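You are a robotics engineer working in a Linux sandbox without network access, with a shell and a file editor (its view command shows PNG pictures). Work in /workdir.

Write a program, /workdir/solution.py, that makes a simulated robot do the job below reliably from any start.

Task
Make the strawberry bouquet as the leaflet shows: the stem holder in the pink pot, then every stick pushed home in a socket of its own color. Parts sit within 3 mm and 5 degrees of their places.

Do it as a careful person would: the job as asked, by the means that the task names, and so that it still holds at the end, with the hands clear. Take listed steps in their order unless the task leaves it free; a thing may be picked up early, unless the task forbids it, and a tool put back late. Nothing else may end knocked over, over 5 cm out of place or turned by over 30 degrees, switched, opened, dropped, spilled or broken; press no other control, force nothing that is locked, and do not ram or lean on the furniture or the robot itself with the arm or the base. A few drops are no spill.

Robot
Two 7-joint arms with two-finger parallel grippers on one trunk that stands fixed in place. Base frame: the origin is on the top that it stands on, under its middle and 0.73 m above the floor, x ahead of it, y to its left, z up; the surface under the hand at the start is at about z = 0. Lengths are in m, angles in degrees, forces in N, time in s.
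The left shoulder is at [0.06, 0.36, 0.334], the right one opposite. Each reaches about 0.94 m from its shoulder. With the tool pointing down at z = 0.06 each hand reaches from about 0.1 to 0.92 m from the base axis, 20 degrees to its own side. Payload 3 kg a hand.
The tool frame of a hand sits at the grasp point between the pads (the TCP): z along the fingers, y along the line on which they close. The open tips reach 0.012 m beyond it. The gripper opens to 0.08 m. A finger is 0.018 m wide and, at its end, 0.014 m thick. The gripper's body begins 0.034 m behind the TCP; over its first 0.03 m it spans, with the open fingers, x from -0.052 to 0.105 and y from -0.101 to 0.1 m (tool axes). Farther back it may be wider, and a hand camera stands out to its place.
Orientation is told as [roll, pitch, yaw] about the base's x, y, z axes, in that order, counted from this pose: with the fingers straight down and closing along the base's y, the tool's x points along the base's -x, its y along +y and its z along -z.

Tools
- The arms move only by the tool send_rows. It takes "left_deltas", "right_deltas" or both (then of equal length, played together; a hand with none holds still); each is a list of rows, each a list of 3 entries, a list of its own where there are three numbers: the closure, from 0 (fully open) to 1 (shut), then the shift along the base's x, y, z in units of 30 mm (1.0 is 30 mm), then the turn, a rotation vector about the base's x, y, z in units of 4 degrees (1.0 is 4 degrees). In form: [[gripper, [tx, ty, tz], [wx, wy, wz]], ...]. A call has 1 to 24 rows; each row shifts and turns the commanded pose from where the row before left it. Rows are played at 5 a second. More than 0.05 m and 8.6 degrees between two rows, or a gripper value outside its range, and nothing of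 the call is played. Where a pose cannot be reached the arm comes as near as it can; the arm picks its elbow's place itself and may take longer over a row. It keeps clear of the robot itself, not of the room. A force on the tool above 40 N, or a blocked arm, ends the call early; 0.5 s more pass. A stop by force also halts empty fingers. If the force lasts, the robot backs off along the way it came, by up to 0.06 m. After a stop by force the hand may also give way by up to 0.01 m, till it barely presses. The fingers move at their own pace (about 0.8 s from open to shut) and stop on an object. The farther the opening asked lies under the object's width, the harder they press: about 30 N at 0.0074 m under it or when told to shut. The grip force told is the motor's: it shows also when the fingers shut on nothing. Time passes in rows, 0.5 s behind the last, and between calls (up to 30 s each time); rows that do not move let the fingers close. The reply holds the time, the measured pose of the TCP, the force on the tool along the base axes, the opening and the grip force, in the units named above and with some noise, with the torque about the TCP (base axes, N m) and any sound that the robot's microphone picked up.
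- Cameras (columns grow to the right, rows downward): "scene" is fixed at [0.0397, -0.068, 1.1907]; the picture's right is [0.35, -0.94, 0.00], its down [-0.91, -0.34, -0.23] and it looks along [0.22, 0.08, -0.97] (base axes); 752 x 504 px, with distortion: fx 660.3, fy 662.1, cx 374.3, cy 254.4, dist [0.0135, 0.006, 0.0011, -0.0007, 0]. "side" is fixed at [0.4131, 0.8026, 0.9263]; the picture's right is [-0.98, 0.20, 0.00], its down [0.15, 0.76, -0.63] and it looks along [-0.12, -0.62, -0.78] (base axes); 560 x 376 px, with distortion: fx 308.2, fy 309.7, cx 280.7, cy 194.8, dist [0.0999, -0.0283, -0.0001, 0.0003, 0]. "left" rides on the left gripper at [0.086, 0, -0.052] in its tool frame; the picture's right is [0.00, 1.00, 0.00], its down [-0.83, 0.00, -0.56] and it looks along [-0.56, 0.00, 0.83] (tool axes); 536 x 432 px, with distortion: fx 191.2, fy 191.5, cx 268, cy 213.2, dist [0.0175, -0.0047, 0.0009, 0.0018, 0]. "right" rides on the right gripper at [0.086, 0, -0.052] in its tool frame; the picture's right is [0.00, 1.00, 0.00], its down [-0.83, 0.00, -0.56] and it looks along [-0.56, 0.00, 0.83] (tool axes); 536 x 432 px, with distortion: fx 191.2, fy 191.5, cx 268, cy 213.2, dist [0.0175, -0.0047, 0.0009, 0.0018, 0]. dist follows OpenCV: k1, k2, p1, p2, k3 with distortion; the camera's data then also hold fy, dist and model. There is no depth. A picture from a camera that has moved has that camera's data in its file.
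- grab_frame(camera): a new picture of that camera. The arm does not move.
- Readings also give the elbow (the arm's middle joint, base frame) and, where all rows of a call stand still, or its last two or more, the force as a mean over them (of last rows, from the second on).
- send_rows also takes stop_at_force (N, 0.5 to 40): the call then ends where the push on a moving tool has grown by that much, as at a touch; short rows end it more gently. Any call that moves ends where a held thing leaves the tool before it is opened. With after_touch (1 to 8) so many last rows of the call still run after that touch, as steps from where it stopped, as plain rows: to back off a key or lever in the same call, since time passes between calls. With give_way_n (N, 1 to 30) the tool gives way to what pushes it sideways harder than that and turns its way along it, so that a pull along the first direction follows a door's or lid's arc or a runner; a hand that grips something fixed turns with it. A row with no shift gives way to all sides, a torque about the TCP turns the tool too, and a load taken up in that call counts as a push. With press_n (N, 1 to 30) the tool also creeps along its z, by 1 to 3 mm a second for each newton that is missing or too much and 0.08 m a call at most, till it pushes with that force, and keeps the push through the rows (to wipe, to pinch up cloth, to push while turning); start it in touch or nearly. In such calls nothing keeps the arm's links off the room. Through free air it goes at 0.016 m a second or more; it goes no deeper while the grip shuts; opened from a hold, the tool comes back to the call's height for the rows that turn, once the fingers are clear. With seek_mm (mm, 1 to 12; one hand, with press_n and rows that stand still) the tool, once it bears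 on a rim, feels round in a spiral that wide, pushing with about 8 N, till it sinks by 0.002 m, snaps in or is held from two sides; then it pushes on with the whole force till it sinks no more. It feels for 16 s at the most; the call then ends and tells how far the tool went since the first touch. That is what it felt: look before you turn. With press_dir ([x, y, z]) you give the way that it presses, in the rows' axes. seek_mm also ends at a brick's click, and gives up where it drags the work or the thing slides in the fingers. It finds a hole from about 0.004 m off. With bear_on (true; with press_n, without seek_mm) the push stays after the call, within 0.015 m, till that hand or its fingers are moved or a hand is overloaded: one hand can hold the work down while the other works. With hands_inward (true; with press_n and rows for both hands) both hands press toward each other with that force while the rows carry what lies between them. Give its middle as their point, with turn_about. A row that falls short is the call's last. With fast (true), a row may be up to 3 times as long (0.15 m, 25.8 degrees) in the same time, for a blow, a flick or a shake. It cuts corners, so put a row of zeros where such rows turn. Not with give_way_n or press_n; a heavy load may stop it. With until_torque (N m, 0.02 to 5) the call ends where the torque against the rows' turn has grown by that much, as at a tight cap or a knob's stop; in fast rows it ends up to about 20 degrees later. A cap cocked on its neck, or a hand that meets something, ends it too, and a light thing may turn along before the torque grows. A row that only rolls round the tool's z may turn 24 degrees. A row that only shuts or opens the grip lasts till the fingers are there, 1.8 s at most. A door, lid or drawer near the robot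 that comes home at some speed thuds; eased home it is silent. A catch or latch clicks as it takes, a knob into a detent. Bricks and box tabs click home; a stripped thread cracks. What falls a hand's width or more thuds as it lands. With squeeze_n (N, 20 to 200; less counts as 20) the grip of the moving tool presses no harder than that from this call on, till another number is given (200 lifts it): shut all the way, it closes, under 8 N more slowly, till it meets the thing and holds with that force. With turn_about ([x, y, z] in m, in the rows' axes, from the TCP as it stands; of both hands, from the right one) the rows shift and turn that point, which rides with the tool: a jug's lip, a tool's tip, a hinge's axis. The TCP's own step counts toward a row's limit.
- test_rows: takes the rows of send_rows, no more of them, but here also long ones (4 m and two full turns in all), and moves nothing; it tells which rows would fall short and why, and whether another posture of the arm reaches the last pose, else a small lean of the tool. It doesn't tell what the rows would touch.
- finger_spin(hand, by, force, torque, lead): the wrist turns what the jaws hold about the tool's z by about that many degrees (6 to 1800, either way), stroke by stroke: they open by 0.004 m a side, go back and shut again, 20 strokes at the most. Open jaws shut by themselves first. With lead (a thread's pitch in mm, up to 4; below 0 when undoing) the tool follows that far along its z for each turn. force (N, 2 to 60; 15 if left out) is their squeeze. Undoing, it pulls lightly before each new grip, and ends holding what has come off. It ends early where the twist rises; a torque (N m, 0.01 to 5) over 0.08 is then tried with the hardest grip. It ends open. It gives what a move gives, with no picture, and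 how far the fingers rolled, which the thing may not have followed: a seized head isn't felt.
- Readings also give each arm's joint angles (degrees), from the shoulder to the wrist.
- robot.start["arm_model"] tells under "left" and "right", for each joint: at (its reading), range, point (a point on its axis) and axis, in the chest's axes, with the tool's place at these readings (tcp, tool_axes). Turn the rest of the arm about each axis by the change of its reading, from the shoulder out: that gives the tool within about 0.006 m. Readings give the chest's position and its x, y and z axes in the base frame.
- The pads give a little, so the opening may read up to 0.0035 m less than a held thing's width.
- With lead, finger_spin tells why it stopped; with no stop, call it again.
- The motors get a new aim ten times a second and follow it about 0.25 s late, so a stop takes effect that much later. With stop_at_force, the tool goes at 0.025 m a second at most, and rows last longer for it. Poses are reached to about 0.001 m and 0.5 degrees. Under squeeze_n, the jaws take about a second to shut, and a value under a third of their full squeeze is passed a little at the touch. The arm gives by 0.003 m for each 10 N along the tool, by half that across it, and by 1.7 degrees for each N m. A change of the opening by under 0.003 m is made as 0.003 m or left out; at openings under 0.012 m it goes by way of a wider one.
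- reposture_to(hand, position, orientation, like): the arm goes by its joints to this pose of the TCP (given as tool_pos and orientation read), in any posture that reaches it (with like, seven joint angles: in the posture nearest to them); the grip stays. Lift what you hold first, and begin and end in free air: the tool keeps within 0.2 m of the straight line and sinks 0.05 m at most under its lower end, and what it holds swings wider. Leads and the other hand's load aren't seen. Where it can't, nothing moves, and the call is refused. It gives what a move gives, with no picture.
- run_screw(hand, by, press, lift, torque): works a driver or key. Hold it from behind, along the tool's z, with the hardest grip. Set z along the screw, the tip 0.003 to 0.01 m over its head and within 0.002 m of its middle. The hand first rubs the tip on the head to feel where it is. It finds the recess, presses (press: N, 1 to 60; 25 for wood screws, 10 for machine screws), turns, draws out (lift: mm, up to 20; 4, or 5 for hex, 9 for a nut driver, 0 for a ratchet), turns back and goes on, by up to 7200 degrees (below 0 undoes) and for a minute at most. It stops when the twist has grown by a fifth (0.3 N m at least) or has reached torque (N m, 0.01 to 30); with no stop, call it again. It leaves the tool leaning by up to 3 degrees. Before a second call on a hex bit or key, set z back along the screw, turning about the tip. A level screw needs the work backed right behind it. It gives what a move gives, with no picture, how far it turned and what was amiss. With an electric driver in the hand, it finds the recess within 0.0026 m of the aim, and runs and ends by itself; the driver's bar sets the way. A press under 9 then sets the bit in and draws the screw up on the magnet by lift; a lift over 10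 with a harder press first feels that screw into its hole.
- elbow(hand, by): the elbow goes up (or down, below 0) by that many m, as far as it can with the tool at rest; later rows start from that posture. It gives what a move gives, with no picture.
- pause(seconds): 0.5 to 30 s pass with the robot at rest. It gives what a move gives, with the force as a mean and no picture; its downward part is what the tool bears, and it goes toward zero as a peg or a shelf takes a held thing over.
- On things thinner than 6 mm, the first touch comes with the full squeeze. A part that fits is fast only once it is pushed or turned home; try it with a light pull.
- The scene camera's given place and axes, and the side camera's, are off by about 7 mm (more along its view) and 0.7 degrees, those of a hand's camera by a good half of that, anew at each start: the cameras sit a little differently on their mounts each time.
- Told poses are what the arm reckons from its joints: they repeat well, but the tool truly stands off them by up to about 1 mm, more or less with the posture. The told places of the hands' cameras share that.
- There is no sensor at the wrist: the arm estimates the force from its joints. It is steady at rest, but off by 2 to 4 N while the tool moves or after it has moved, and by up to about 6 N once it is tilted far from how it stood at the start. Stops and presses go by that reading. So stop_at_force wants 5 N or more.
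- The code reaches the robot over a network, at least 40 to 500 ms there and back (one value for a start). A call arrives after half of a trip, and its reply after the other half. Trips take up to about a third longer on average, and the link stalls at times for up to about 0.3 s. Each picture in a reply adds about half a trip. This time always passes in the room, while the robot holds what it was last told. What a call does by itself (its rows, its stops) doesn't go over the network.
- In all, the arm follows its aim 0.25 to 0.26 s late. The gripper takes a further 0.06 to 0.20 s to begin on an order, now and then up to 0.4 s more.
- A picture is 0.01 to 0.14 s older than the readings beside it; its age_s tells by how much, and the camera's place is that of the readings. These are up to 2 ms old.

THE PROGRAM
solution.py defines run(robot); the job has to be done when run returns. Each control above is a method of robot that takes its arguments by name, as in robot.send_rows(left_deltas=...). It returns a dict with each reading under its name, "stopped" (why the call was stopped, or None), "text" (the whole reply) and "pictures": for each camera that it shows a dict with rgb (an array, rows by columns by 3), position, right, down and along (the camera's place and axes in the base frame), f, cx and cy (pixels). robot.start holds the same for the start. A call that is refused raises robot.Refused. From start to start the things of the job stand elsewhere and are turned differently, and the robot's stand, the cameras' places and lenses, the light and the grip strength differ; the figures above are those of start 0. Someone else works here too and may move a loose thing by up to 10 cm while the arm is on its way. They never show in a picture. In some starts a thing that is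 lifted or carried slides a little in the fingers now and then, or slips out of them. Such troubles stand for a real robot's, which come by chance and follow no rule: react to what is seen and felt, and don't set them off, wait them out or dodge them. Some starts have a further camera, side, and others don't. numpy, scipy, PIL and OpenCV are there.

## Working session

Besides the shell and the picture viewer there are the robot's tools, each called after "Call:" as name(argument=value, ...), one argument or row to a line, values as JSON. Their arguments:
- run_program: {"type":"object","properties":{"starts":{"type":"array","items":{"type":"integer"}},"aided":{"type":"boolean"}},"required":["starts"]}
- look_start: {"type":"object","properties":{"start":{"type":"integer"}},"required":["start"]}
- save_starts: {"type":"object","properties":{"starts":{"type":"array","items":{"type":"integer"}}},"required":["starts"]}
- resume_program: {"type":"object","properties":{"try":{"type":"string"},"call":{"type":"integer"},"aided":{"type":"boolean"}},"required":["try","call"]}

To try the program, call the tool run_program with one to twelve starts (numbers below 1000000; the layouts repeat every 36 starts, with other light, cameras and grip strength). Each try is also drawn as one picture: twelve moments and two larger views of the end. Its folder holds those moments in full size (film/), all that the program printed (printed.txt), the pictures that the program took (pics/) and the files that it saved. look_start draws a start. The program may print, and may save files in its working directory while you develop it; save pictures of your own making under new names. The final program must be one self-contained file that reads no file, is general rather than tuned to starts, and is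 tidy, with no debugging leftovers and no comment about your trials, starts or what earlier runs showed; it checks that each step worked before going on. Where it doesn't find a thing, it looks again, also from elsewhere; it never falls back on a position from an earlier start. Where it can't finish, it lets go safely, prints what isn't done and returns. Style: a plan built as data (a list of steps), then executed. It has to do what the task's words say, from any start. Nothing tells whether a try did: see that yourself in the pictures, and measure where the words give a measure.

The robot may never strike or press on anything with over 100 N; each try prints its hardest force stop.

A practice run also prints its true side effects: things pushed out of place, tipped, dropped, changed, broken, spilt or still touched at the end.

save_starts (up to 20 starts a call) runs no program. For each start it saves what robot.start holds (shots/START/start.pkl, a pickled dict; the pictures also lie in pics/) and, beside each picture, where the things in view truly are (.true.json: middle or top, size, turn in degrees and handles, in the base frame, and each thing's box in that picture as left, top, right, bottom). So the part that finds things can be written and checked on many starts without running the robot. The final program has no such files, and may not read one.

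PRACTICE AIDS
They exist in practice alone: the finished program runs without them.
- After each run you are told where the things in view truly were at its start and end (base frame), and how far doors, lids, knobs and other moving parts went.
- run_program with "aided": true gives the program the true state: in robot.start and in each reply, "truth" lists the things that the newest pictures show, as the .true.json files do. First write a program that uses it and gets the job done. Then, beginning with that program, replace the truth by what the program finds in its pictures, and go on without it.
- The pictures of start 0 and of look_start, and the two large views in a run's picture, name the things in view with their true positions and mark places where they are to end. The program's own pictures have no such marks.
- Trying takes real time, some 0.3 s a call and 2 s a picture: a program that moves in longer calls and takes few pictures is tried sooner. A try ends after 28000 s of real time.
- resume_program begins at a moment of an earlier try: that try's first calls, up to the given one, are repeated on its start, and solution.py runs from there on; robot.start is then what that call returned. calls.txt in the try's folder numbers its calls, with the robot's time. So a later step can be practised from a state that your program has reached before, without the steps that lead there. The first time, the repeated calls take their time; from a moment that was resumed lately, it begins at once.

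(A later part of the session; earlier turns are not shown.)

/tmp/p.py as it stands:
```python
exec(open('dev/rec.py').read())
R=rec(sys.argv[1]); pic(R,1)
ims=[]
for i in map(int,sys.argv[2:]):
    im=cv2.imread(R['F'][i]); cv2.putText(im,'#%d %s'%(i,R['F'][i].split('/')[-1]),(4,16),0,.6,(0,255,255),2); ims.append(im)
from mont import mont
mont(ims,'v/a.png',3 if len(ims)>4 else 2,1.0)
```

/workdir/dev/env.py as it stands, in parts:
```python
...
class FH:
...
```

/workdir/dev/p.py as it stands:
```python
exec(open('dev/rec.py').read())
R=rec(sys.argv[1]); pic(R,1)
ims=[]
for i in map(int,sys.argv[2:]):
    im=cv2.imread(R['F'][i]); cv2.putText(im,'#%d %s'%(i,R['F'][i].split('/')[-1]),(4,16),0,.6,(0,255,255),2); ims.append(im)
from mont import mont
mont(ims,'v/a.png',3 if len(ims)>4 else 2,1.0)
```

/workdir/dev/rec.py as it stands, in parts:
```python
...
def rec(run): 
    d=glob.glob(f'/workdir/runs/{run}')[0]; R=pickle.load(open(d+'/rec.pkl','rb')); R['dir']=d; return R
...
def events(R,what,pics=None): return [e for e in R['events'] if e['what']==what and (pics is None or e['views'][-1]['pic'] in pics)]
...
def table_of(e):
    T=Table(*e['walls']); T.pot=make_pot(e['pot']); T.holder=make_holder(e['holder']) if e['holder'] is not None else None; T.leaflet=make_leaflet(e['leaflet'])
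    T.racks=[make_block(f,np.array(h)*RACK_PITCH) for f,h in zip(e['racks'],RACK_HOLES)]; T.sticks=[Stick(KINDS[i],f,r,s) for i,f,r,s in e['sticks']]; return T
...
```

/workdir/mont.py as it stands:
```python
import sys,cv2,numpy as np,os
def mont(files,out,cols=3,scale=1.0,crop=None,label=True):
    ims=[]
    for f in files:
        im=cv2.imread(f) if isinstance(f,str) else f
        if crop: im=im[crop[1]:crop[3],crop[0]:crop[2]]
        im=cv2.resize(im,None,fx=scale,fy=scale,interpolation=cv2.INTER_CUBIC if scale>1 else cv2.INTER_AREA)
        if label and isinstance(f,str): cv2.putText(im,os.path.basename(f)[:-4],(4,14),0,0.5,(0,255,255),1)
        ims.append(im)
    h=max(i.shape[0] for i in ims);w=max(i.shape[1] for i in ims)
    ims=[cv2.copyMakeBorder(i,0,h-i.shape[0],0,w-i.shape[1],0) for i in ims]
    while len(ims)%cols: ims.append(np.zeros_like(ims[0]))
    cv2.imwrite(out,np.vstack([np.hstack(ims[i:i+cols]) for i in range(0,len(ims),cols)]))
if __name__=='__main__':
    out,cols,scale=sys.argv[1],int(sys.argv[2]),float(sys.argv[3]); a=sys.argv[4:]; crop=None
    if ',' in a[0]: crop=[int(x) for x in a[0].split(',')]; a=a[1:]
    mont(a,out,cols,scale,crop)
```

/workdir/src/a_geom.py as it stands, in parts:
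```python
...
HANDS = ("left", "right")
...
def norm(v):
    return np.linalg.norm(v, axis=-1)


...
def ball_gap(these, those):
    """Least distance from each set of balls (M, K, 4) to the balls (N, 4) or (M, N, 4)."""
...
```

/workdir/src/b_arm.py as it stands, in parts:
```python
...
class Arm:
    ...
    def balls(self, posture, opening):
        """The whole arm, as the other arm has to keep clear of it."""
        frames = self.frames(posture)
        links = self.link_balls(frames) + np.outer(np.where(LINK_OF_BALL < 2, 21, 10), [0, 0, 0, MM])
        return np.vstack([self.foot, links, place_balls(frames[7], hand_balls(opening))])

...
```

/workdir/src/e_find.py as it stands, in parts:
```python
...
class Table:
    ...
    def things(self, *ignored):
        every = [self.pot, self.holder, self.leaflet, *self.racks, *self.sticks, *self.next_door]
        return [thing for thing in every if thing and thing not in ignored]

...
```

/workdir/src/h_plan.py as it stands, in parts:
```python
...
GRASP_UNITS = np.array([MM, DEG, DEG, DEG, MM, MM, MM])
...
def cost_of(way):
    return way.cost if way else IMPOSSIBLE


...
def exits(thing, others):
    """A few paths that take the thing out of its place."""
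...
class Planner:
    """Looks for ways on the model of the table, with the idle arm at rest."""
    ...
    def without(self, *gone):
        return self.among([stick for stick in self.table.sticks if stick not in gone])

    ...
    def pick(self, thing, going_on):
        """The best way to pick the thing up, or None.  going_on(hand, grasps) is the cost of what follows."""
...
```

View /workdir/v/a.png

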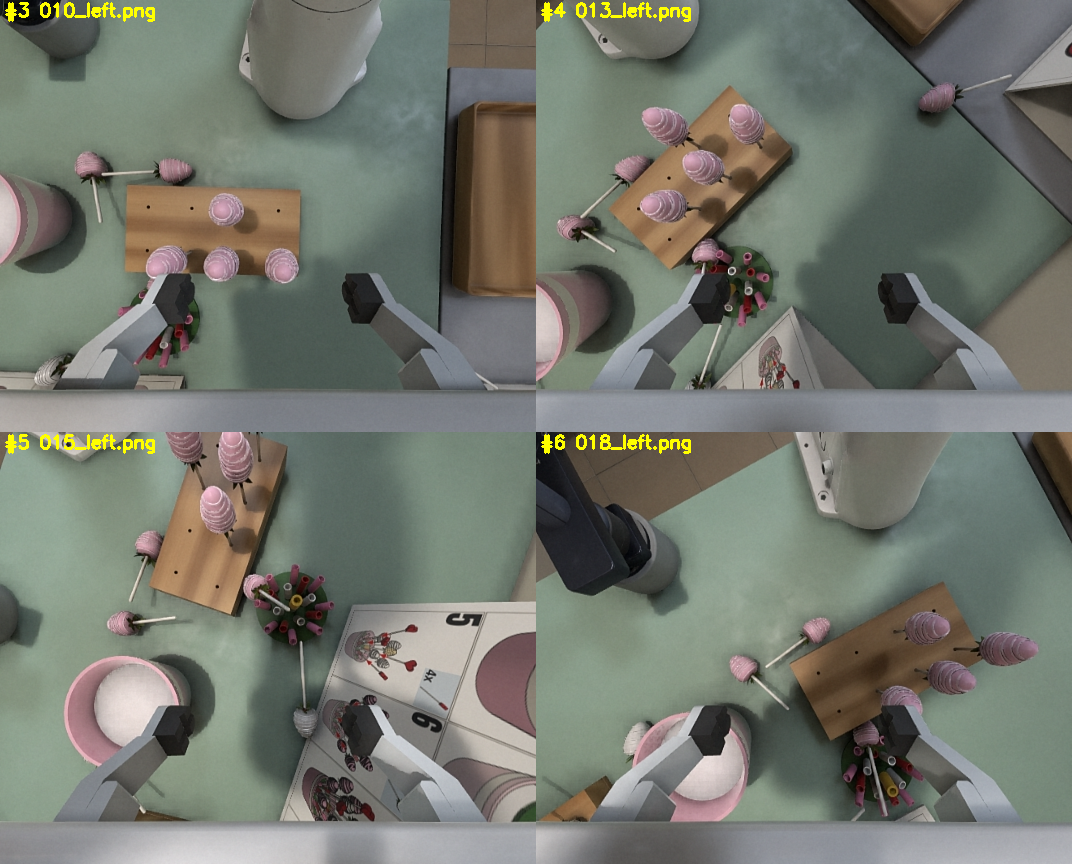

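```bash
cd /workdir && cat dev/env.py; cat dev/t_seq.py | head -70; cat src/c_things.py
```

```text
import os,sys,time,pickle,glob; sys.path.insert(0,'/workdir')
from lib0 import truth
from mont import mont
for _f in sorted(glob.glob('/workdir/src/*.py')): exec(compile(open(_f).read(),_f,'exec'))
np.set_printoptions(precision=3,suppress=True,linewidth=170)
_tb=StickSearch.take_best
def _take_best(s,guesses,needed,*a):
    hv=s.head_votes; n=len(s.table.sticks); last={}
    def rec_(g): v=hv(g); last.update(zip(g,v)); return v
    s.head_votes=rec_; _tb(s,guesses,needed,*a); del s.head_votes
    for x in s.table.sticks[n:]: x.score=last[x]*(1 if x.standing else np.sqrt(support(x,nearest_views(s.views,x.position)).prod()))
    s.table.rest=getattr(s.table,'rest',[])+[(needed,max([v for x,v in last.items() if x not in s.table.sticks and x.standing and all(norm(x.position-f.position)>.018 for f in s.table.sticks)],default=0))]
StickSearch.take_best=_take_best
def survey_views(k):
    st,out=pickle.load(open(f'/workdir/data/{k}.pkl','rb'))
    cams={h:Camera() for h in('left','right','scene','side')}; V=[]
    arms={h:Arm(h,st) for h in HANDS}
    E={h:(camera_frame(st['pictures'][h])-pose(st[h+'_tool_pos'],Rotation.from_euler('xyz',st[h+'_orientation'],degrees=True).as_matrix()@TOOL_DOWN)@CAMERA_MOUNT)[:3,3] for h in HANDS}
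    for h,p,r in out:
        v=View(p,cams[h]); v.rgb=cv2.undistort(p['rgb'],v.lens,p['dist']); v.name=h
        if h in HANDS: v.told=shifted(v.told,-E[h])
        if h in HANDS:
            v.hide_gripper(v.told@invert(CAMERA_MOUNT),r[h+'_opening'])
            for a in arms.values():
                b=a.balls(np.array(r[a.name+'_joint angles'])*DEG*a.sense,.08)
                v.paint_balls(v.open,b if a.name!=h else b[:15])
            v.paint_balls(v.open,POLE)
        V.append(v)
    return st,[v for v in V if v.name in HANDS],cams,[v for v in V if v.name not in HANDS]
def draw(v,things,scale=2,reach=2,gain=1.3):
    im=cv2.resize(np.clip(v.rgb[...,::-1]*gain*(.6+.4*v.open[...,None]),0,255).astype('u1'),None,fx=scale,fy=scale,interpolation=cv2.INTER_CUBIC)
    for t in things:
        S=sight(v,t,reach);P,N,o,tr=[np.concatenate([getattr(x,a) for x in S]) for a in('points','normals','offsets','trust')]; px=v.project(place(t.frame,P))[0]
        for p,n,oo,x in zip(px,N,o,tr):
            q=np.clip((p+.5)*scale-.5,-999,9999).round().astype(int)
            cv2.circle(im,(int(q[0]),int(q[1])),1 if scale>1.5 else 0,(0,255,0) if x>.5 and abs(oo)<1 else (0,255,255) if x>.5 else (255,60,0),-1)
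    return im
def load_table(k):
    d=pickle.load(open(f'/workdir/data/T{k}.pkl','rb')); T=Table(*d['walls'])
    T.pot=make_pot(d['pot']);T.holder=make_holder(d['holder']);T.leaflet=make_leaflet(d['leaflet'])
    T.racks=[make_block(f,np.array(h)*RACK_PITCH) for f,h in zip(d['racks'],RACK_HOLES)]
    T.sticks=[Stick(KINDS[i],f,r) for i,f,r in d['sticks']]
    return T
class Full:
    def __init__(s,n=9): s.n=n
    def planted(s,kind): return s.n
def top_map(T,extra=(),s=520,label=''):
    im=np.full((int(.68*s),int(1.25*s),3),(150,180,150),'u1')
    def px(p): return int((.68-p[1])*s),int((.72-p[0])*s)
    col={'gold':(0,200,230),'white':(255,255,255),'red':(0,0,200),'pink':(200,150,255)}
    B=[(b,(60,100,150)) for t in T.racks+T.next_door[:1] for b in t.balls()]+[(b,(120,120,120)) for t in(T.leaflet,T.next_door[1]) for b in t.balls()]+[(b,(170,130,220)) for b in T.pot.balls()]+[(b,(30,120,30)) for b in T.holder.balls()]+[(b,col[t.kind.colour]) for t in T.sticks for b in t.balls()]+[(b,(90,40,40)) for b in extra]
    for b,c in sorted(B,key=lambda x:x[0][2]+x[0][3]): cv2.circle(im,px(b),max(1,int(b[3]*s)),c,-1)
    cv2.putText(im,label,(4,20),0,.7,(0,0,0),2)
    return im
from lib0 import load
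class FH:
    def __init__(s,name,st): s.name=name; s.arm=Arm(name,st); s.posture=rest_posture(s.arm); s.held=None; s.opening=.08
def fake_hands(k):
    st=load(k); return {h:FH(h,st) for h in HANDS}
exec(open('/workdir/dev/env.py').read())
# plays the whole plan on the fitted models, with perfect execution
def desc(w): return '%s%s%d(%.1f)'%(w.hand.name[0],'H' if w.grasp.on_head else 'S',round(w.grasp.settings[1]/DEG),w.cost)
class Dry(Job):
    def __init__(s,k):
        s.table=load_table(k); s.hands=fake_hands(k); s.shunned=[]; s.out=[]; s.route_fail=0; s.attempts=0; s.views={}
    def survey(s): pass
    def clearance(s,hand,things=None):
        o=s.other(hand); b=o.arm.balls(o.posture,o.opening)
        if o.held: b=np.vstack([b,place_balls(o.arm.tool(o.posture),o.held.balls())])
        return Clearance(hand.arm,s.table,s.table.obstacles() if things is None else things,hand.opening,b,hand.held and hand.held.balls())
    def travel(s,hand,posture,things=None):
        if np.abs(hand.posture-posture).max()<.01: return
        r=s.clearance(hand,things).route(hand.posture,posture)
        if r is None: s.out.append('NOROUTE')
        elif len(r)>3: s.out.append('~%d'%len(r))
        hand.posture=posture
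    def go(s,hand,*goals):
        t=hand.arm.follow(hand.posture,*goals)
        if t is None: s.out.append('NOFOLLOW'); i,q=hand.arm.solve(goals[-1]); hand.posture=q[np.argmin(norm(q-hand.posture))]
        else: hand.posture=t[-1]
    def take(s,w,thing):
        w.hand.held=Stick(thing.kind,invert(w.grasp.tool)) if thing.kind else make_holder(invert(w.grasp.tool)); w.hand.opening=float(w.grasp.width); w.hand.measured=0; w.hand.on_head=bool(w.grasp.on_head); s.attempts=0
    def pick(s,w):
        s.park(s.other(w.hand)); w.hand.opening=min(w.hand.opening,float(w.grasp.opening)); s.travel(w.hand,w.posture); s.go(w.hand,w.tool,*shifted(w.tool,np.array(w.exit)))
        s.take(w,w.thing); s.table.remove(w.thing); s.out.append('| '+(w.thing.kind.colour[0] if w.thing.kind else 'holder')+':'+desc(w)+'*'*(len(w.exit)>1))
    def hand_over(s,giver,going_on):
        ws=s.planner.hand_over(giver,going_on)
        if not ws: raise Setback('no meeting')
        t=s.other(giver); s.park(t); s.travel(giver,ws[0].posture); s.travel(t,ws[1].posture); s.go(t,ws[1].tool); s.take(ws[1],giver.held); giver.held=None; giver.opening+=.014
        s.go(giver,backed(ws[0].tool)); s.park(giver); s.out.append('>'+desc(ws[1]))
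    def insert(s,w):
        h=w.hand; s.park(s.other(h)); out=s.table.home(w.socket)[:3,2]; hi=s.farther(h,w.posture,out*.03); s.travel(h,w.posture if hi is None else hi); s.go(h,w.tool,backed(w.tool,BACK_OFF))
        s.table.sticks.append(Stick(h.held.kind,w.tool@h.held.frame,socket=w.socket)); h.held=None; h.opening+=.01; s.out.append('%d(%.1f)%s'%(w.socket,w.cost,'_'*(hi is None))); return True
    def drag(s,w):
        s.park(s.other(w.hand)); w.hand.opening=float(w.grasp.opening); s.travel(w.hand,w.posture); e=shifted(w.tool,w.exit[0]); s.go(w.hand,w.tool,e,backed(e)); s.park(w.hand)
        w.thing.frame=shifted(w.thing.frame,w.exit[0]); s.out.append('DRAG%s%s(%.1f)'%(w.thing.kind.colour,np.round(w.exit[0][:2],2),w.cost))
    def measure_hold(s,h): h.measured=0; return True
    def unload(s):
        h=s.loaded; w=s.planner.lay_down(h,12*DEG)
        if not w and h.held.kind: s.hand_over(h,for_laying_down); h=s.other(h); w=s.planner.lay_down(h,12*DEG)
        if not w: raise Setback('NOLAY')
        s.park(s.other(h))
        s.travel(h,w.posture); s.table.sticks.append(Stick(h.held.kind,w.tool@h.held.frame)); s.out.append('LAY%s(%.1f)'%(np.round(w.tool[:2,3],2),w.cost)); h.held=None; return True
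    def seat_holder(s):
        h=s.fetch(lambda:[s.table.holder],anyhow); w=s.planner.seat(h); s.travel(h,w.posture)
        s.table.holder=make_holder(w.tool@h.held.frame); h.held=None
    def draw_pot(s):
        w=s.planner.draw_pot([s.table.pot.position]); s.sh=w.exit[0] if w else np.zeros(3)
        if w: s.travel(w.hand,w.posture); s.park(w.hand); s.table.pot.frame=shifted(s.table.pot.frame,s.sh)
if __name__=='__main__':
  for k in map(int,sys.argv[1:]):
    j=Dry(k); t=time.time()
    for step in PLAN:
        try:
            if step.due(j.table): step.carry_out(j)
        except Setback as e:
            j.out.append('!!! '+str(e))
            for h in j.hands.values(): h.held=None
        except Exception as e: import traceback; print(k,traceback.format_exc()[-500:]); break
    import re
    open(f'/tmp/seq{k}.txt','w').write(' '.join(j.out)); o=' '.join(j.out); c=[float(x) for x in re.findall(r'\((-?[\d.]+)\)',o)]
    print(k,'%.0fs'%(time.time()-t),'shift',(j.sh[:2]*1e3).round(),'handovers',o.count('>'),'lays',o.count('LAY'),'drags',o.count('DRAG'),'noroute',o.count('NOROUTE'),'nofollow',o.count('NOFOLLOW'),'worst',sorted(c)[-3:],[x for x in j.out if '!!!' in x],flush=True)
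# ---------------------------------------------------------------------------- the things

@dataclass(eq=False)
class Solid:
    """A convex part of one colour, given by points that span it."""
    points: np.ndarray
    colour: str


@dataclass(eq=False)
class Thing:
    """Something with a pose.  leeway says how far a fit may shift it and turn it about its hinge."""
    frame: np.ndarray
    leeway: np.ndarray
    solids: tuple = ()
    filling: np.ndarray = None
    kind = shaft = None
    hinge = pose()

    @property
    def position(self):
        return self.frame[:3, 3]

    @property
    def axis(self):
        return self.frame[:3, 2]

    def balls(self):
        return place_balls(self.frame, self.filling)

    def at(self, frame):
        twin = copy.copy(self)
        twin.frame = frame
        return twin

    def loosened(self, leeway):
        """A twin with this leeway along and about the base's axes."""
        twin = copy.copy(self)
        twin.hinge, twin.leeway = pose(axes=self.frame[:3, :3].T), leeway
        return twin


def leeway(shift_mm, turn_deg):
    return np.concatenate([np.broadcast_to(shift_mm, 3) * MM, np.broadcast_to(turn_deg, 3) * DEG])


def rings(profile, count=24):
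    """Points of a body of revolution, from its (radius, height) pairs."""
    around = heading(np.arange(count) * 2 * np.pi / count)
    return np.vstack([around * radius + EZ * height for radius, height in profile])


def ring_of_balls(radius, height, size):
    return balls(rings([(radius, height)], max(1, int(2 * np.pi * radius / (0.8 * size)))), size)


SLIDING = leeway([8, 8, 0.01], [0.01, 0.01, 6])
SHAFT_RADIUS = 2 * MM
SOCKET_DEPTH, SOCKET_PLAY = 27 * MM, 3 * DEG
HOLDER_SEAT = 50 * MM
HOLDER_RADIUS, HOLDER_TOP = 54 * MM, 8 * MM
POT_RIM = (66.7 * MM, 76 * MM)
RACK_HEIGHT = 30 * MM
RACK_HOLES = ((2, 4), (3, 3))
RACK_PITCH, RACK_FLOOR = 60 * MM, 6 * MM
LEAFLET_WIDTH, LEAFLET_FOOT, LEAFLET_TOP = 0.422, np.array([0, 0, 0.0046]), np.array([0.1417, 0, 0.25])

BERRY = rings(np.array([(3.6, 27.7), (8.7, 23.5), (13.2, 15.6), (16.3, 7.3), (17.5, 0.5), (16.6, -7.4), (14.8, -10),
                        (7, -13.7)]) * MM)
BERRY_FILLING = np.array([[0, 0, 2, 17], [0, 0, 11, 14.3], [0, 0, 20, 9], [0, 0, -13, 10], [8, 0, -3, 9], [-8, 0, -3, 9],
                          [0, 8, -3, 9], [0, -8, -3, 9]]) * MM
HEART = np.array([[side * x, y, z] for x, z in [(0, -16), (15.4, -0.3), (17.6, 5.5), (16.4, 10.3), (12.2, 13.7)]
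                  for side in (-1, 1) for y in (-5.7, 5.7)]) * MM
HEART_FILLING = balls(np.array([[x, 0, z] for x, z in [(-11.5, 7), (-6, 7.5), (0, 5), (6, 7.5), (11.5, 7), (-10, 2),
                                                       (10, 2), (-5, -3), (5, -3), (0, -9)]]) * MM, 7 * MM)


@dataclass(eq=False)
class Kind:
    """A kind of stick, with the ring of sockets that takes it."""
    name: str
    count: int
    length: float  # from the middle of the head to the tip
    colour: str
    socket_colour: str
    ring: float  # radius on which the sockets' mouths lie
    height: float
    lean: float
    first_azimuth: float
    tube: float  # outer radius of a socket
    flat: bool = False

    @property
    def thickness(self):
        return 12 * MM if self.flat else 34 * MM

    def mouths(self):
        """Frames of the sockets' mouths on the holder: z points out of the socket, y away from the middle."""
        azimuths = self.first_azimuth + np.arange(self.count) * 2 * np.pi / self.count
        return pose(heading(azimuths) * self.ring + EZ * self.height,
                    spin(2, azimuths - np.pi / 2) @ spin(0, -self.lean))


# In the order of the leaflet.
KINDS = (Kind("gold strawberry", 1, 114.2 * MM, "gold", "gold", 0, 55 * MM, 0, 0, 8.3 * MM),
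         Kind("white strawberry", 4, 114 * MM, "white", "white", 25.8 * MM, 32.5 * MM, 16.7 * DEG, 45 * DEG, 6.1 * MM),
         Kind("chocolate heart", 4, 142 * MM, "red", "red", 36.4 * MM, 31.2 * MM, 22 * DEG, 0, 5 * MM, flat=True),
         Kind("pink strawberry", 8, 85.7 * MM, "pink", "rose", 50.5 * MM, 30.1 * MM, 32.3 * DEG, 22.5 * DEG, 5.5 * MM))
SOCKETS = [(kind, mouth) for kind in KINDS for mouth in kind.mouths()]


class Stick(Thing):
    """Its frame sits in the head, with z from the tip to the head and y square to a heart's faces."""

    def __init__(self, kind, frame, racked=False, socket=None):
        self.kind, self.racked, self.socket = kind, racked, socket
        self.head = HEART_FILLING if kind.flat else BERRY_FILLING
        self.stem = balls(np.outer(span(-18 * MM, -kind.length, 5 * MM), EZ), SHAFT_RADIUS + 0.5 * MM)
        roll = 20 if kind.flat else 0.01
        super().__init__(frame, leeway(0.7, [2, 2, roll]) if self.standing else leeway(6, [8, 8, roll]),
                         (Solid(HEART if kind.flat else BERRY, kind.colour),), np.vstack([self.head, self.stem]))
        self.core = 0.7 * self.solids[0].points[np.linspace(0, len(self.solids[0].points) - 1, 20).astype(int)]
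        self.shaft = ((20 if kind.flat else 25) * MM, kind.length - (SOCKET_DEPTH if self.standing else 0))
        if self.standing:
            self.hinge = pose(-EZ * kind.length)

    @property
    def standing(self):
        return self.racked or self.socket is not None

    @property
    def tip(self):
        return self.position - self.axis * self.kind.length


def make_holder(frame):
    solids = [Solid(rings([(HOLDER_RADIUS, 0), (HOLDER_RADIUS, HOLDER_TOP)], 48), "leaf")]
    filling = [ring_of_balls(radius * MM, 3.5 * MM, 6 * MM) for radius in (50, 38, 24, 10)]
    for kind, mouth in SOCKETS:
        length = (kind.height - HOLDER_TOP) / np.cos(kind.lean)
        solids.append(Solid(place(mouth, rings([(kind.tube, 0), (kind.tube, -length)], 16)), kind.socket_colour))
        filling.append(place_balls(mouth, balls(np.outer(span(-3 * MM, -length, 6 * MM), EZ), kind.tube + 0.3 * MM)))
    return Thing(frame, SLIDING, tuple(solids), np.vstack(filling))


def home_in(holder, socket, sag=0.0):
    """The frame of a stick that is pushed home in the socket, and leans outward by so much more than the socket."""
    kind, mouth = SOCKETS[socket]
    return holder.frame @ mouth @ pose(-EZ * SOCKET_DEPTH, spin(0, -sag * (kind.lean > 0))) @ pose(EZ * kind.length)


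def make_pot(frame):
    radius, height = POT_RIM
    filling = [ring_of_balls(radius - 4 * MM, height - 4 * MM, 5 * MM)]
    filling += [ring_of_balls(radius * wide - 12 * MM, height * high, 12 * MM)
                for wide, high in ((0.96, 0.7), (0.91, 0.45), (0.86, 0.18))]
    return Thing(frame, SLIDING, (Solid(rings([POT_RIM], 60), "pink"),), np.vstack(filling))


def make_block(frame, size):
    """A wooden rack or tray."""
    x, y = np.array(size) / 2
    edge, bulk = 4 * MM, 12 * MM
    outline = np.vstack([grid(span(edge - x, x - edge, edge * 1.5), [edge - y, y - edge], [RACK_HEIGHT - edge]),
                         grid([edge - x, x - edge], span(edge - y, y - edge, edge * 1.5), [RACK_HEIGHT - edge])])
    inside = grid(span(bulk - x, x - bulk, bulk * 1.2), span(bulk - y, y - bulk, bulk * 1.2), [RACK_HEIGHT - bulk])
    return Thing(frame, SLIDING, (Solid(grid([-x, x], [-y, y], [0, RACK_HEIGHT]), "wood"),),
                 np.vstack([balls(outline, edge + MM), balls(inside, bulk + MM)]))


def make_leaflet(frame):
    """Its frame sits in the middle of its foot, with x toward its back."""
    y, rise = LEAFLET_WIDTH / 2, LEAFLET_TOP - LEAFLET_FOOT
    behind = unit(np.cross(EY, rise))

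    def sheet(shares, widths, size):
        share, width = grid(shares, widths).T
        return balls(LEAFLET_FOOT + np.outer(share, rise) + np.outer(width, EY) + behind * size * 0.8, size)

    filling = [sheet(span(0.06, 0.94, 0.07), span(0.02 - y, y - 0.02, 0.02), 0.02),
               sheet([0, 1], span(-y, y, 0.01), 0.007), sheet(span(0, 1, 0.035), [-y, y], 0.007),
               balls(grid([LEAFLET_TOP[0]], span(0.03 - y, y - 0.03, 0.04), span(0.03, 0.18, 0.04)), 0.03)]
    corners = np.array([end + side * y * EY for end in (LEAFLET_FOOT, LEAFLET_TOP) for side in (-1, 1)])
    return Thing(frame, SLIDING, (Solid(corners, "white"),), np.vstack(filling))
```

```bash
cd /workdir && cat src/f_motion.py
```

```text
# ---------------------------------------------------------------------------- keeping clear

POLE = np.vstack([balls(np.linspace([0, 0, 0.1], [-0.17, 0, 0.8], 24), 0.028),
                  balls(np.linspace([-0.08, 0, 0.065], [0.06, 0, 0.065], 8), 0.042), balls([0, 0, 0.02], 0.055)])
LINK_MARGIN = 12 * MM


class Clearance:
    """Tells how clear one arm, with what it holds, stays of the table's things and the other arm."""

    def __init__(self, arm, table, things, opening, other_arm, held=None):
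        self.arm, self.table, self.opening, self.held = arm, table, opening, held
        self.things = things
        self.other_arm, self.bulky = other_arm, np.vstack([POLE, other_arm])
        self.tree = cKDTree(things[:, :3])

    def near(self, points, reach):
        low, high = points.reshape(-1, 3).min(0) - reach, points.reshape(-1, 3).max(0) + reach
        things = np.vstack([self.things, self.bulky])
        return things[((things[:, :3] > low - things[:, 3:]) & (things[:, :3] < high + things[:, 3:])).all(1)]

    def to_things(self, some):
        distance, index = self.tree.query(some[..., :3], k=2, distance_upper_bound=some[..., 3].max() + 0.07)
        radius = np.append(self.things[:, 3], 0)[index]
        return np.minimum((distance - radius).min(-1) - some[..., 3], 0.05).min(-1)

    def to_points(self, points):
        return self.to_things(np.concatenate([points, 0 * points[..., :1]], -1))

    def hand(self, tools, opening, way_in=0.0, shut_to=None):
        """Gaps of the fingers and of the gripper's body."""
        corners = place(tools, both_fingers(FINGER_CORNERS, opening)), place(tools, BODY_CORNERS)
        gaps = hand_gaps(tools, opening, self.near(np.concatenate(corners, 1), 0.04 + way_in), way_in, shut_to)
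        return [np.minimum(gap, self.table.fixed_gap(points).min(1)) for gap, points in zip(gaps, corners)]

    def load(self, tools):
        """Gap of the held thing."""
        if self.held is None:
            return np.ones(len(tools))
        held = place_balls(tools, self.held)
        fixed = (self.table.fixed_gap(held[..., :3]) - held[..., 3]).min(-1)
        return np.minimum(np.minimum(self.to_things(held), ball_gap(held, self.bulky)), fixed)

    def links(self, postures):
        """Gap of the arm's links, less the margin that they need."""
        frames = self.arm.frames(postures)
        links = self.arm.link_balls(frames)
        moving = links[:, LINK_OF_BALL >= 2]
        hand = place_balls(frames[:, 7], BODY_BALLS[::2] if self.held is None
                           else np.vstack([BODY_BALLS[::2], self.held[::3]]))
        trunk = np.concatenate([links[:, LINK_OF_BALL <= 1], np.broadcast_to(self.arm.foot, (len(links), 3, 4))], 1)
        return np.min([self.to_things(moving), ball_gap(moving, self.bulky), ball_gap(hand, self.other_arm),
                       (self.table.fixed_gap(moving[..., :3]) - moving[..., 3]).min(-1),
                       ball_gap(links[:, -9:], trunk) - 7 * MM, ball_gap(hand, trunk),
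                       ball_gap(hand, links[:, 9:17])], 0) - LINK_MARGIN

    def free(self, postures):
        """The least of all gaps, for postures in free air."""
        tools = self.arm.tool(postures)
        return np.min([*self.hand(tools, self.opening), self.load(tools), self.links(postures) + LINK_MARGIN], 0)

    def postures_for(self, tools, near=None, step=8 * DEG, most=3):
        """Clear postures for the tool poses, a few for each: (index of the pose, posture, cost)."""
        index, postures = self.arm.solve(tools, step)
        cost = self.arm.strain(postures)
        if near is not None:
            cost = cost + 0.05 * ((postures - near) ** 2).sum(1)
        order = np.lexsort((cost, index))
        index, postures, cost = index[order], postures[order], cost[order]
        rank = np.arange(len(index)) - np.searchsorted(index, index)
        keep = np.zeros(len(index), bool)
        for ranks in ((0, 2, 4), range(6, 16, 2), range(16, 60, 2)):
            enough = np.bincount(index[keep], minlength=len(tools)) >= most
            tried = np.nonzero(np.isin(rank, ranks) & ~enough[index])[0]
            if len(tried):
                gap = self.links(postures[tried])
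                keep[tried] = gap > 0
                cost[tried] += np.exp(-np.maximum(gap, 0) / 0.01)
        return index[keep], postures[keep], cost[keep]

    def route(self, start, goal):
        """Waypoints, the goal last, between which the joints can move evenly; None if none are found."""
        ends = np.array([start, goal])
        end_gaps = self.free(ends)

        def passable(a, b):
            coarse = np.linspace(a, b, 5)
            postures = np.linspace(b, a, int(self.arm.apart(coarse[1:], coarse[:-1]).sum() / 0.015) + 2, endpoint=False)
            for some in (postures[::5], postures):
                away = self.arm.apart(some[:, None], ends)
                needed = (end_gaps - 0.2 * np.abs(end_gaps) - MM + 6 * margin * away).min(1)
                if (self.free(some) < np.minimum(needed, margin)).any():
                    return False
            return True

        for margin, attempts in ((0.022, 120), (0.012, 300), (0.006, 500)):
            path = [start, goal] if passable(start, goal) else self.search(ends, passable, attempts)
            if path:
                short = [0]
                while short[-1] < len(path) - 1:
                    short.append(next(j for j in range(len(path) - 1, short[-1], -1)
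                                      if j == short[-1] + 1 or passable(path[short[-1]], path[j])))
                return [path[j] for j in short[1:]]
        return None

    def search(self, ends, passable, attempts):
        """Grows paths from both ends, first by straight moves of the hand and then at random, until two meet."""
        paths, outward = [[[end]] for end in ends], np.sign(self.arm.shoulder[1])
        low, high = self.arm.low + np.array([6, 6, 6, 56, 6, 6, 6]) * DEG, self.arm.high - 6 * DEG
        low[1] = LEAN_BACK
        escapes = [(side, self.arm.follow(ends[side], shifted(self.arm.tool(ends[side]), np.array(shift)), step=0.03))
                   for shift in ((0, 0, 0.06), (0, 0, 0.13), (0.06, 0, 0.1), (0.15, 0, 0.12), (0.1, 0.1 * outward, 0.1))
                   for side in (0, 1)]
        aims = [(side, trail[-1]) for side, trail in escapes if trail is not None] + [(0, rest_posture(self.arm))]
        for attempt in range(attempts):
            if attempt < len(aims):
                side, aim = aims[attempt]
            else:
                side = attempt % 2
                aim = paths[side][RANDOM.integers(len(paths[side]))][-1]
                aim = aim + RANDOM.choice([0, 0.2]) * (rest_posture(self.arm) - aim)
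                aim = np.clip(aim + RANDOM.normal(0, RANDOM.uniform(0.05, 0.4), 7), low, high)
            own, other = (sorted(some, key=lambda path: norm(path[-1] - aim))[:2] for some in (paths[side], paths[1 - side]))
            grown = next((path + [aim] for path in own if passable(path[-1], aim)), None)
            if grown:
                paths[side].append(grown)
                met = next((path for path in other if passable(aim, path[-1])), None)
                if met:
                    return (grown + met[::-1])[::1 - 2 * side]
        return None


def rest_posture(arm):
    """Hand high above the arm's own side, and the shoulder turned so that it leaves most room for the other arm."""
    return np.array([50, -5, -47, 92, 0, 95, 5] if arm.name == "right" else [-50, -5, 60, 92, 0, 95, 10]) * DEG


# ---------------------------------------------------------------------------- driving the robot

EMPTY = 1.2 * MM  # the opening under which the fingers have nothing between them


def gripped(thing, frame):
    """A twin of the thing with this frame in the tool's; fits may turn it about the pads."""
    twin = Stick(thing.kind, frame) if thing.kind else make_holder(frame)
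    twin.hinge = invert(frame) @ pose(axes=axes_from(frame[:3, 2], np.cross(EY, frame[:3, 2])))
    twin.leeway = leeway([2, 1, 2], [3, 5, 0.2 if thing.kind else 3])
    return twin


class Hand:
    """One arm of the robot: its pose, its grip and its camera."""

    def __init__(self, driver, name):
        self.driver, self.name = driver, name
        self.arm = Arm(name, driver.robot.start)
        self.closure = 1 - self.opening / FULL_OPENING
        self.held = None  # the thing in the fingers, with its frame in the tool's
        self.measured = self.confirmed = 0  # how often it was measured, and how often in a row it was found where it was

    def reading(self, key):
        return np.array(self.driver.readings[f"{self.name}_{key}"], float)

    @property
    def tool(self):
        turn = Rotation.from_euler("xyz", self.reading("orientation"), degrees=True)
        return pose(self.reading("tool_pos"), turn.as_matrix() @ TOOL_DOWN)

    @property
    def posture(self):
        return self.reading("joint angles") * DEG * self.arm.sense

    @property
    def opening(self):
        return float(self.reading("opening"))

    @property
    def on_head(self):
        return self.opening > 4 * SHAFT_RADIUS

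    @property
    def load(self):
        """The held thing, in the base frame."""
        return self.held.at(self.tool @ self.held.frame)

    def take(self, thing, frame):
        """Notes that the fingers have closed on the thing, which has this frame in the tool's."""
        self.held, self.confirmed, self.measured = gripped(thing, frame), -1, 0

    def balls(self):
        own = self.arm.balls(self.posture, self.opening)
        return own if self.held is None else np.vstack([own, self.load.balls()])

    def send(self, rows, **options):
        rows = [[float(np.clip(self.closure, 0, 1)), (shift / 0.03).tolist(), (turn / (4 * DEG)).tolist()]
                for shift, turn in rows]
        return self.driver.call("send_rows", **{f"{self.name}_deltas": rows}, **options)

    def move(self, goal, step=0.015, **options):
        """A straight move.  Returns why it stopped early, or None."""
        shift, turn = offset(self.tool, goal)
        count = int(np.ceil(max(norm(shift) / step, norm(turn) / (5 * DEG), 1)))
        for first in range(0, count, 24):
            stopped = self.send([(shift / count, turn / count)] * min(24, count - first), **options)
            if stopped:
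                return stopped
        return "refused: out of reach" if norm(self.tool[:3, 3] - goal[:3, 3]) > 9 * MM else None

    def grip(self, opening, squeeze=200):
        if opening == 0 or abs(opening - self.opening) > 1.5 * MM:
            self.closure = 1 - opening / FULL_OPENING
            for _ in range(2):
                if not self.send([(np.zeros(3), np.zeros(3))], squeeze_n=squeeze):
                    break

    def swing(self, posture):
        """An even move of the joints, in parts short enough to stay near a straight line."""
        start = self.posture
        for parts in range(1, 12):
            steps = np.linspace(start, posture, 8 * parts + 1)
            points = self.arm.tool(steps)[:, :3, 3]
            arcs = np.array([points[8 * i:8 * i + 9] for i in range(parts)])
            bulge = norm(arcs - np.linspace(arcs[:, 0], arcs[:, -1], 9, axis=1)).max()
            dip = (arcs[:, [0, -1], 2].min(1) - arcs[..., 2].min(1)).max()
            if bulge < 0.08 and dip < 0.025 and np.abs(posture - start).max() < parts * 100 * DEG:
                break
        for target in steps[8::8]:
            tool = self.arm.tool(target)
            turn = Rotation.from_matrix(tool[:3, :3] @ TOOL_DOWN).as_euler("xyz", degrees=True)
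            stopped = self.driver.call("reposture_to", hand=self.name, position=tool[:3, 3].tolist(),
                                       orientation=turn.tolist(), like=(target / DEG * self.arm.sense).tolist())
            if stopped:
                return stopped
            if self.arm.apart(self.posture, target) > 0.05:
                return "the arm took another posture"
        return None
```

```bash
cd /workdir && cat > dev/t_192.py <<'E'
exec(open('dev/rec.py').read())
R=rec('036_start192'); S=events(R,'survey')
hands={h:FH(h,R['start']) for h in HANDS}
for i in list(range(0,21,3))+[20]:
    T=table_of(S[i]); P=Planner(T,hands,[])
    s=min(T.sticks,key=lambda s:norm(s.position-[.383,.17,.02]))
    print(i,s.position,s.axis,'gap holder %.1f rack %.1f'%(ball_gap(s.balls()[None],T.holder.balls())[0]*1e3,ball_gap(s.balls()[None],T.racks[0].balls())[0]*1e3),'exits',len(exits(s,T.things(s))),'holder exits',len(exits(T.holder,T.things(T.holder))), 'w/o', len(exits(T.holder,T.things(T.holder,s))))
    w=P.pick(s,anyhow); print('   pick',w and (w.cost,w.grasp.settings/GRASP_UNITS), 'holder w/o',cost_of(P.without(s).pick(T.holder,anyhow)))
E
time python3 dev/t_192.py
```

```text
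0 [0.381 0.167 0.023] [-0.605  0.312 -0.732] gap holder -2.3 rack -1.7 exits 0 holder exits 0 w/o 4
   pick None holder w/o 0.1489675184823232
3 [0.381 0.169 0.022] [-0.814  0.107 -0.57 ] gap holder -3.0 rack -3.1 exits 0 holder exits 0 w/o 4
   pick None holder w/o 0.150253458565065
6 [0.383 0.166 0.021] [-0.768  0.557 -0.317] gap holder -4.4 rack -2.7 exits 0 holder exits 0 w/o 4
   pick None holder w/o 0.14872611866014646
9 [0.382 0.168 0.02 ] [-0.852  0.015 -0.524] gap holder -5.1 rack -2.0 exits 0 holder exits 0 w/o 4
   pick None holder w/o 0.15074357924944487
12 [0.382 0.167 0.021] [-0.794  0.567 -0.219] gap holder -3.7 rack -4.1 exits 0 holder exits 0 w/o 4
   pick None holder w/o 0.14708642767064783
15 [0.383 0.166 0.02 ] [-0.831  0.537 -0.146] gap holder -4.6 rack -3.8 exits 0 holder exits 0 w/o 4
   pick None holder w/o 0.14774982668737685
18 [0.381 0.168 0.023] [-0.604  0.313 -0.733] gap holder -2.3 rack -1.2 exits 0 holder exits 0 w/o 4
   pick None holder w/o 0.15170203693378484
20 [0.383 0.17  0.02 ] [-0.941 -0.324  0.097] gap holder -6.8 rack -5.8 exits 1 holder exits 0 w/o 4
   pick (np.float64(5.671198584783703), array([  0.   , -87.101, -17.41 ,  25.319,   4.63 ,  -0.654,   7.298])) holder w/o 0.1497163811559013
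real	0m8.957s
user	0m9.081s
sys	0m0.072s
```

```bash
cd /workdir && sed -n 77,121p runs/036_start192/log.txt | cut -c1-170; python3 dev/p.py 036_start192 328 329 330 331 332 333 
```

```text
1653   PICK left white [.303,-.36,.12] set [0,-10,240,0,4,0,8] cost 0.9 exit 1 call 856
1662     see#322 white  ev 0.61 [.66,.5,.75] d [0.1,-0.2,0.7] 0deg 
1668     shut 32.5 of 35.0 grips 19.1 0.0
1678     hold#323 was 0.04 ev 0.45 [.27,.82,.73] at [3.3,0.0,5.3] tip [-8.4,5.8,118.5]  dtip [11.5,5.6,4.2] TIP
1678   INSERT left 4 cost -0.0 call 866
1684     hold#324 was 0.44 ev 0.49 [.32,.83,.7] dtip [-11.2,-0.1,1.4] 
1684     see#324 pot  ev 0.90 [] d [-0.5,0.6,0.1] 0deg 
1684     see#324 holder  ev 0.61 [] d [-0.4,-0.2,0.0] 0deg 
1688     touch short 2.7
1688     hold#325 was 0.46 ev 0.48 [.28,.87,.67] dtip [-2.8,0.1,3.2] 
1688     see#325 pot  ev 0.84 [] d [-0.9,0.5,0.1] 0deg 
1688     see#325 holder  ev 0.55 [] d [-0.5,-0.2,0.0] 0deg 
1688     off [0.2,0.9,7.6] ang 0.1
1690     touch short 3.9
1692     touch short 15.2
1695     hold#326 was 0.34 ev 0.50 [.33,.84,.65] dtip [-10.1,-1.5,1.8] 
Another way is needed: the stick has slid in the fingers.
1701     hold#327 was 0.27 ev 0.48 [.31,.81,.71] at [3.4,-0.6,5.6] tip [-12.3,4.6,118.4]  dtip [-3.9,-1.2,-0.1] TIP
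1701   INSERT left 4 cost -0.0 call 879
1704     hold#328 was 0.49 ev 0.53 [.35,.88,.83] dtip [-12.0,-0.7,0.6] 
1704     see#328 pot  ev 0.89 [] d [-0.6,0.3,0.1] 0deg 
1704     see#328 holder  ev 0.65 [] d [-0.6,0.1,0.0] 0deg 
1708     touch short 2.4
1708     hold#329 was 0.47 ev 0.45 [.24,.86,.81] dtip [-3.2,0.4,2.5] TIP
1708     see#329 pot  ev 0.89 [] d [-0.9,0.0,0.0] 0deg 
1708     see#329 holder  ev 0.60 [] d [-0.3,0.0,0.0] 0deg 
1708     off [0.5,0.1,7.5] ang 0.3
1710     touch short 4.4
1712     touch short 41.1
1714     hold#330 was 0.52 ev 0.43 [.29,.72,.8] dtip [15.4,1.4,1.8] TIP
1714     see#330 pot  ev 0.90 [] d [-0.9,-0.3,0.0] 0deg 
1714     see#330 holder  ev 0.60 [] d [-0.3,0.0,0.0] 0deg 
1714     off [-0.2,0.5,5.5] ang 0.3
1718     touch short 15.3
1721     hold#331 was 0.08 ev 0.46 [.34,.72,.81] dtip [15.3,-2.2,2.6] TIP
Another way is needed: the stick has slid in the fingers.
1727     hold#332 was 0.09 ev 0.51 [.34,.86,.82] at [5.8,0.2,7.5] tip [-6.1,-16.7,119.6]  dtip [6.1,-21.3,1.2] TIP
1727   INSERT left 4 cost 0.0 call 896
1730     hold#333 was 0.45 ev 0.45 [.31,.73,.73] dtip [-0.6,-0.4,0.4] 
1730     see#333 pot  ev 0.84 [] d [-0.4,0.5,0.2] 0deg 
1730     see#333 holder  ev 0.59 [] d [-0.3,0.3,0.0] 0deg 
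1734     touch short 6.7
Setback: the stick met something on its way to the socket.
Setback: the left hand has lost its load.
1823 SURVEY pics 335-348 sticks 16 loose 7 planted 1 seated True
```

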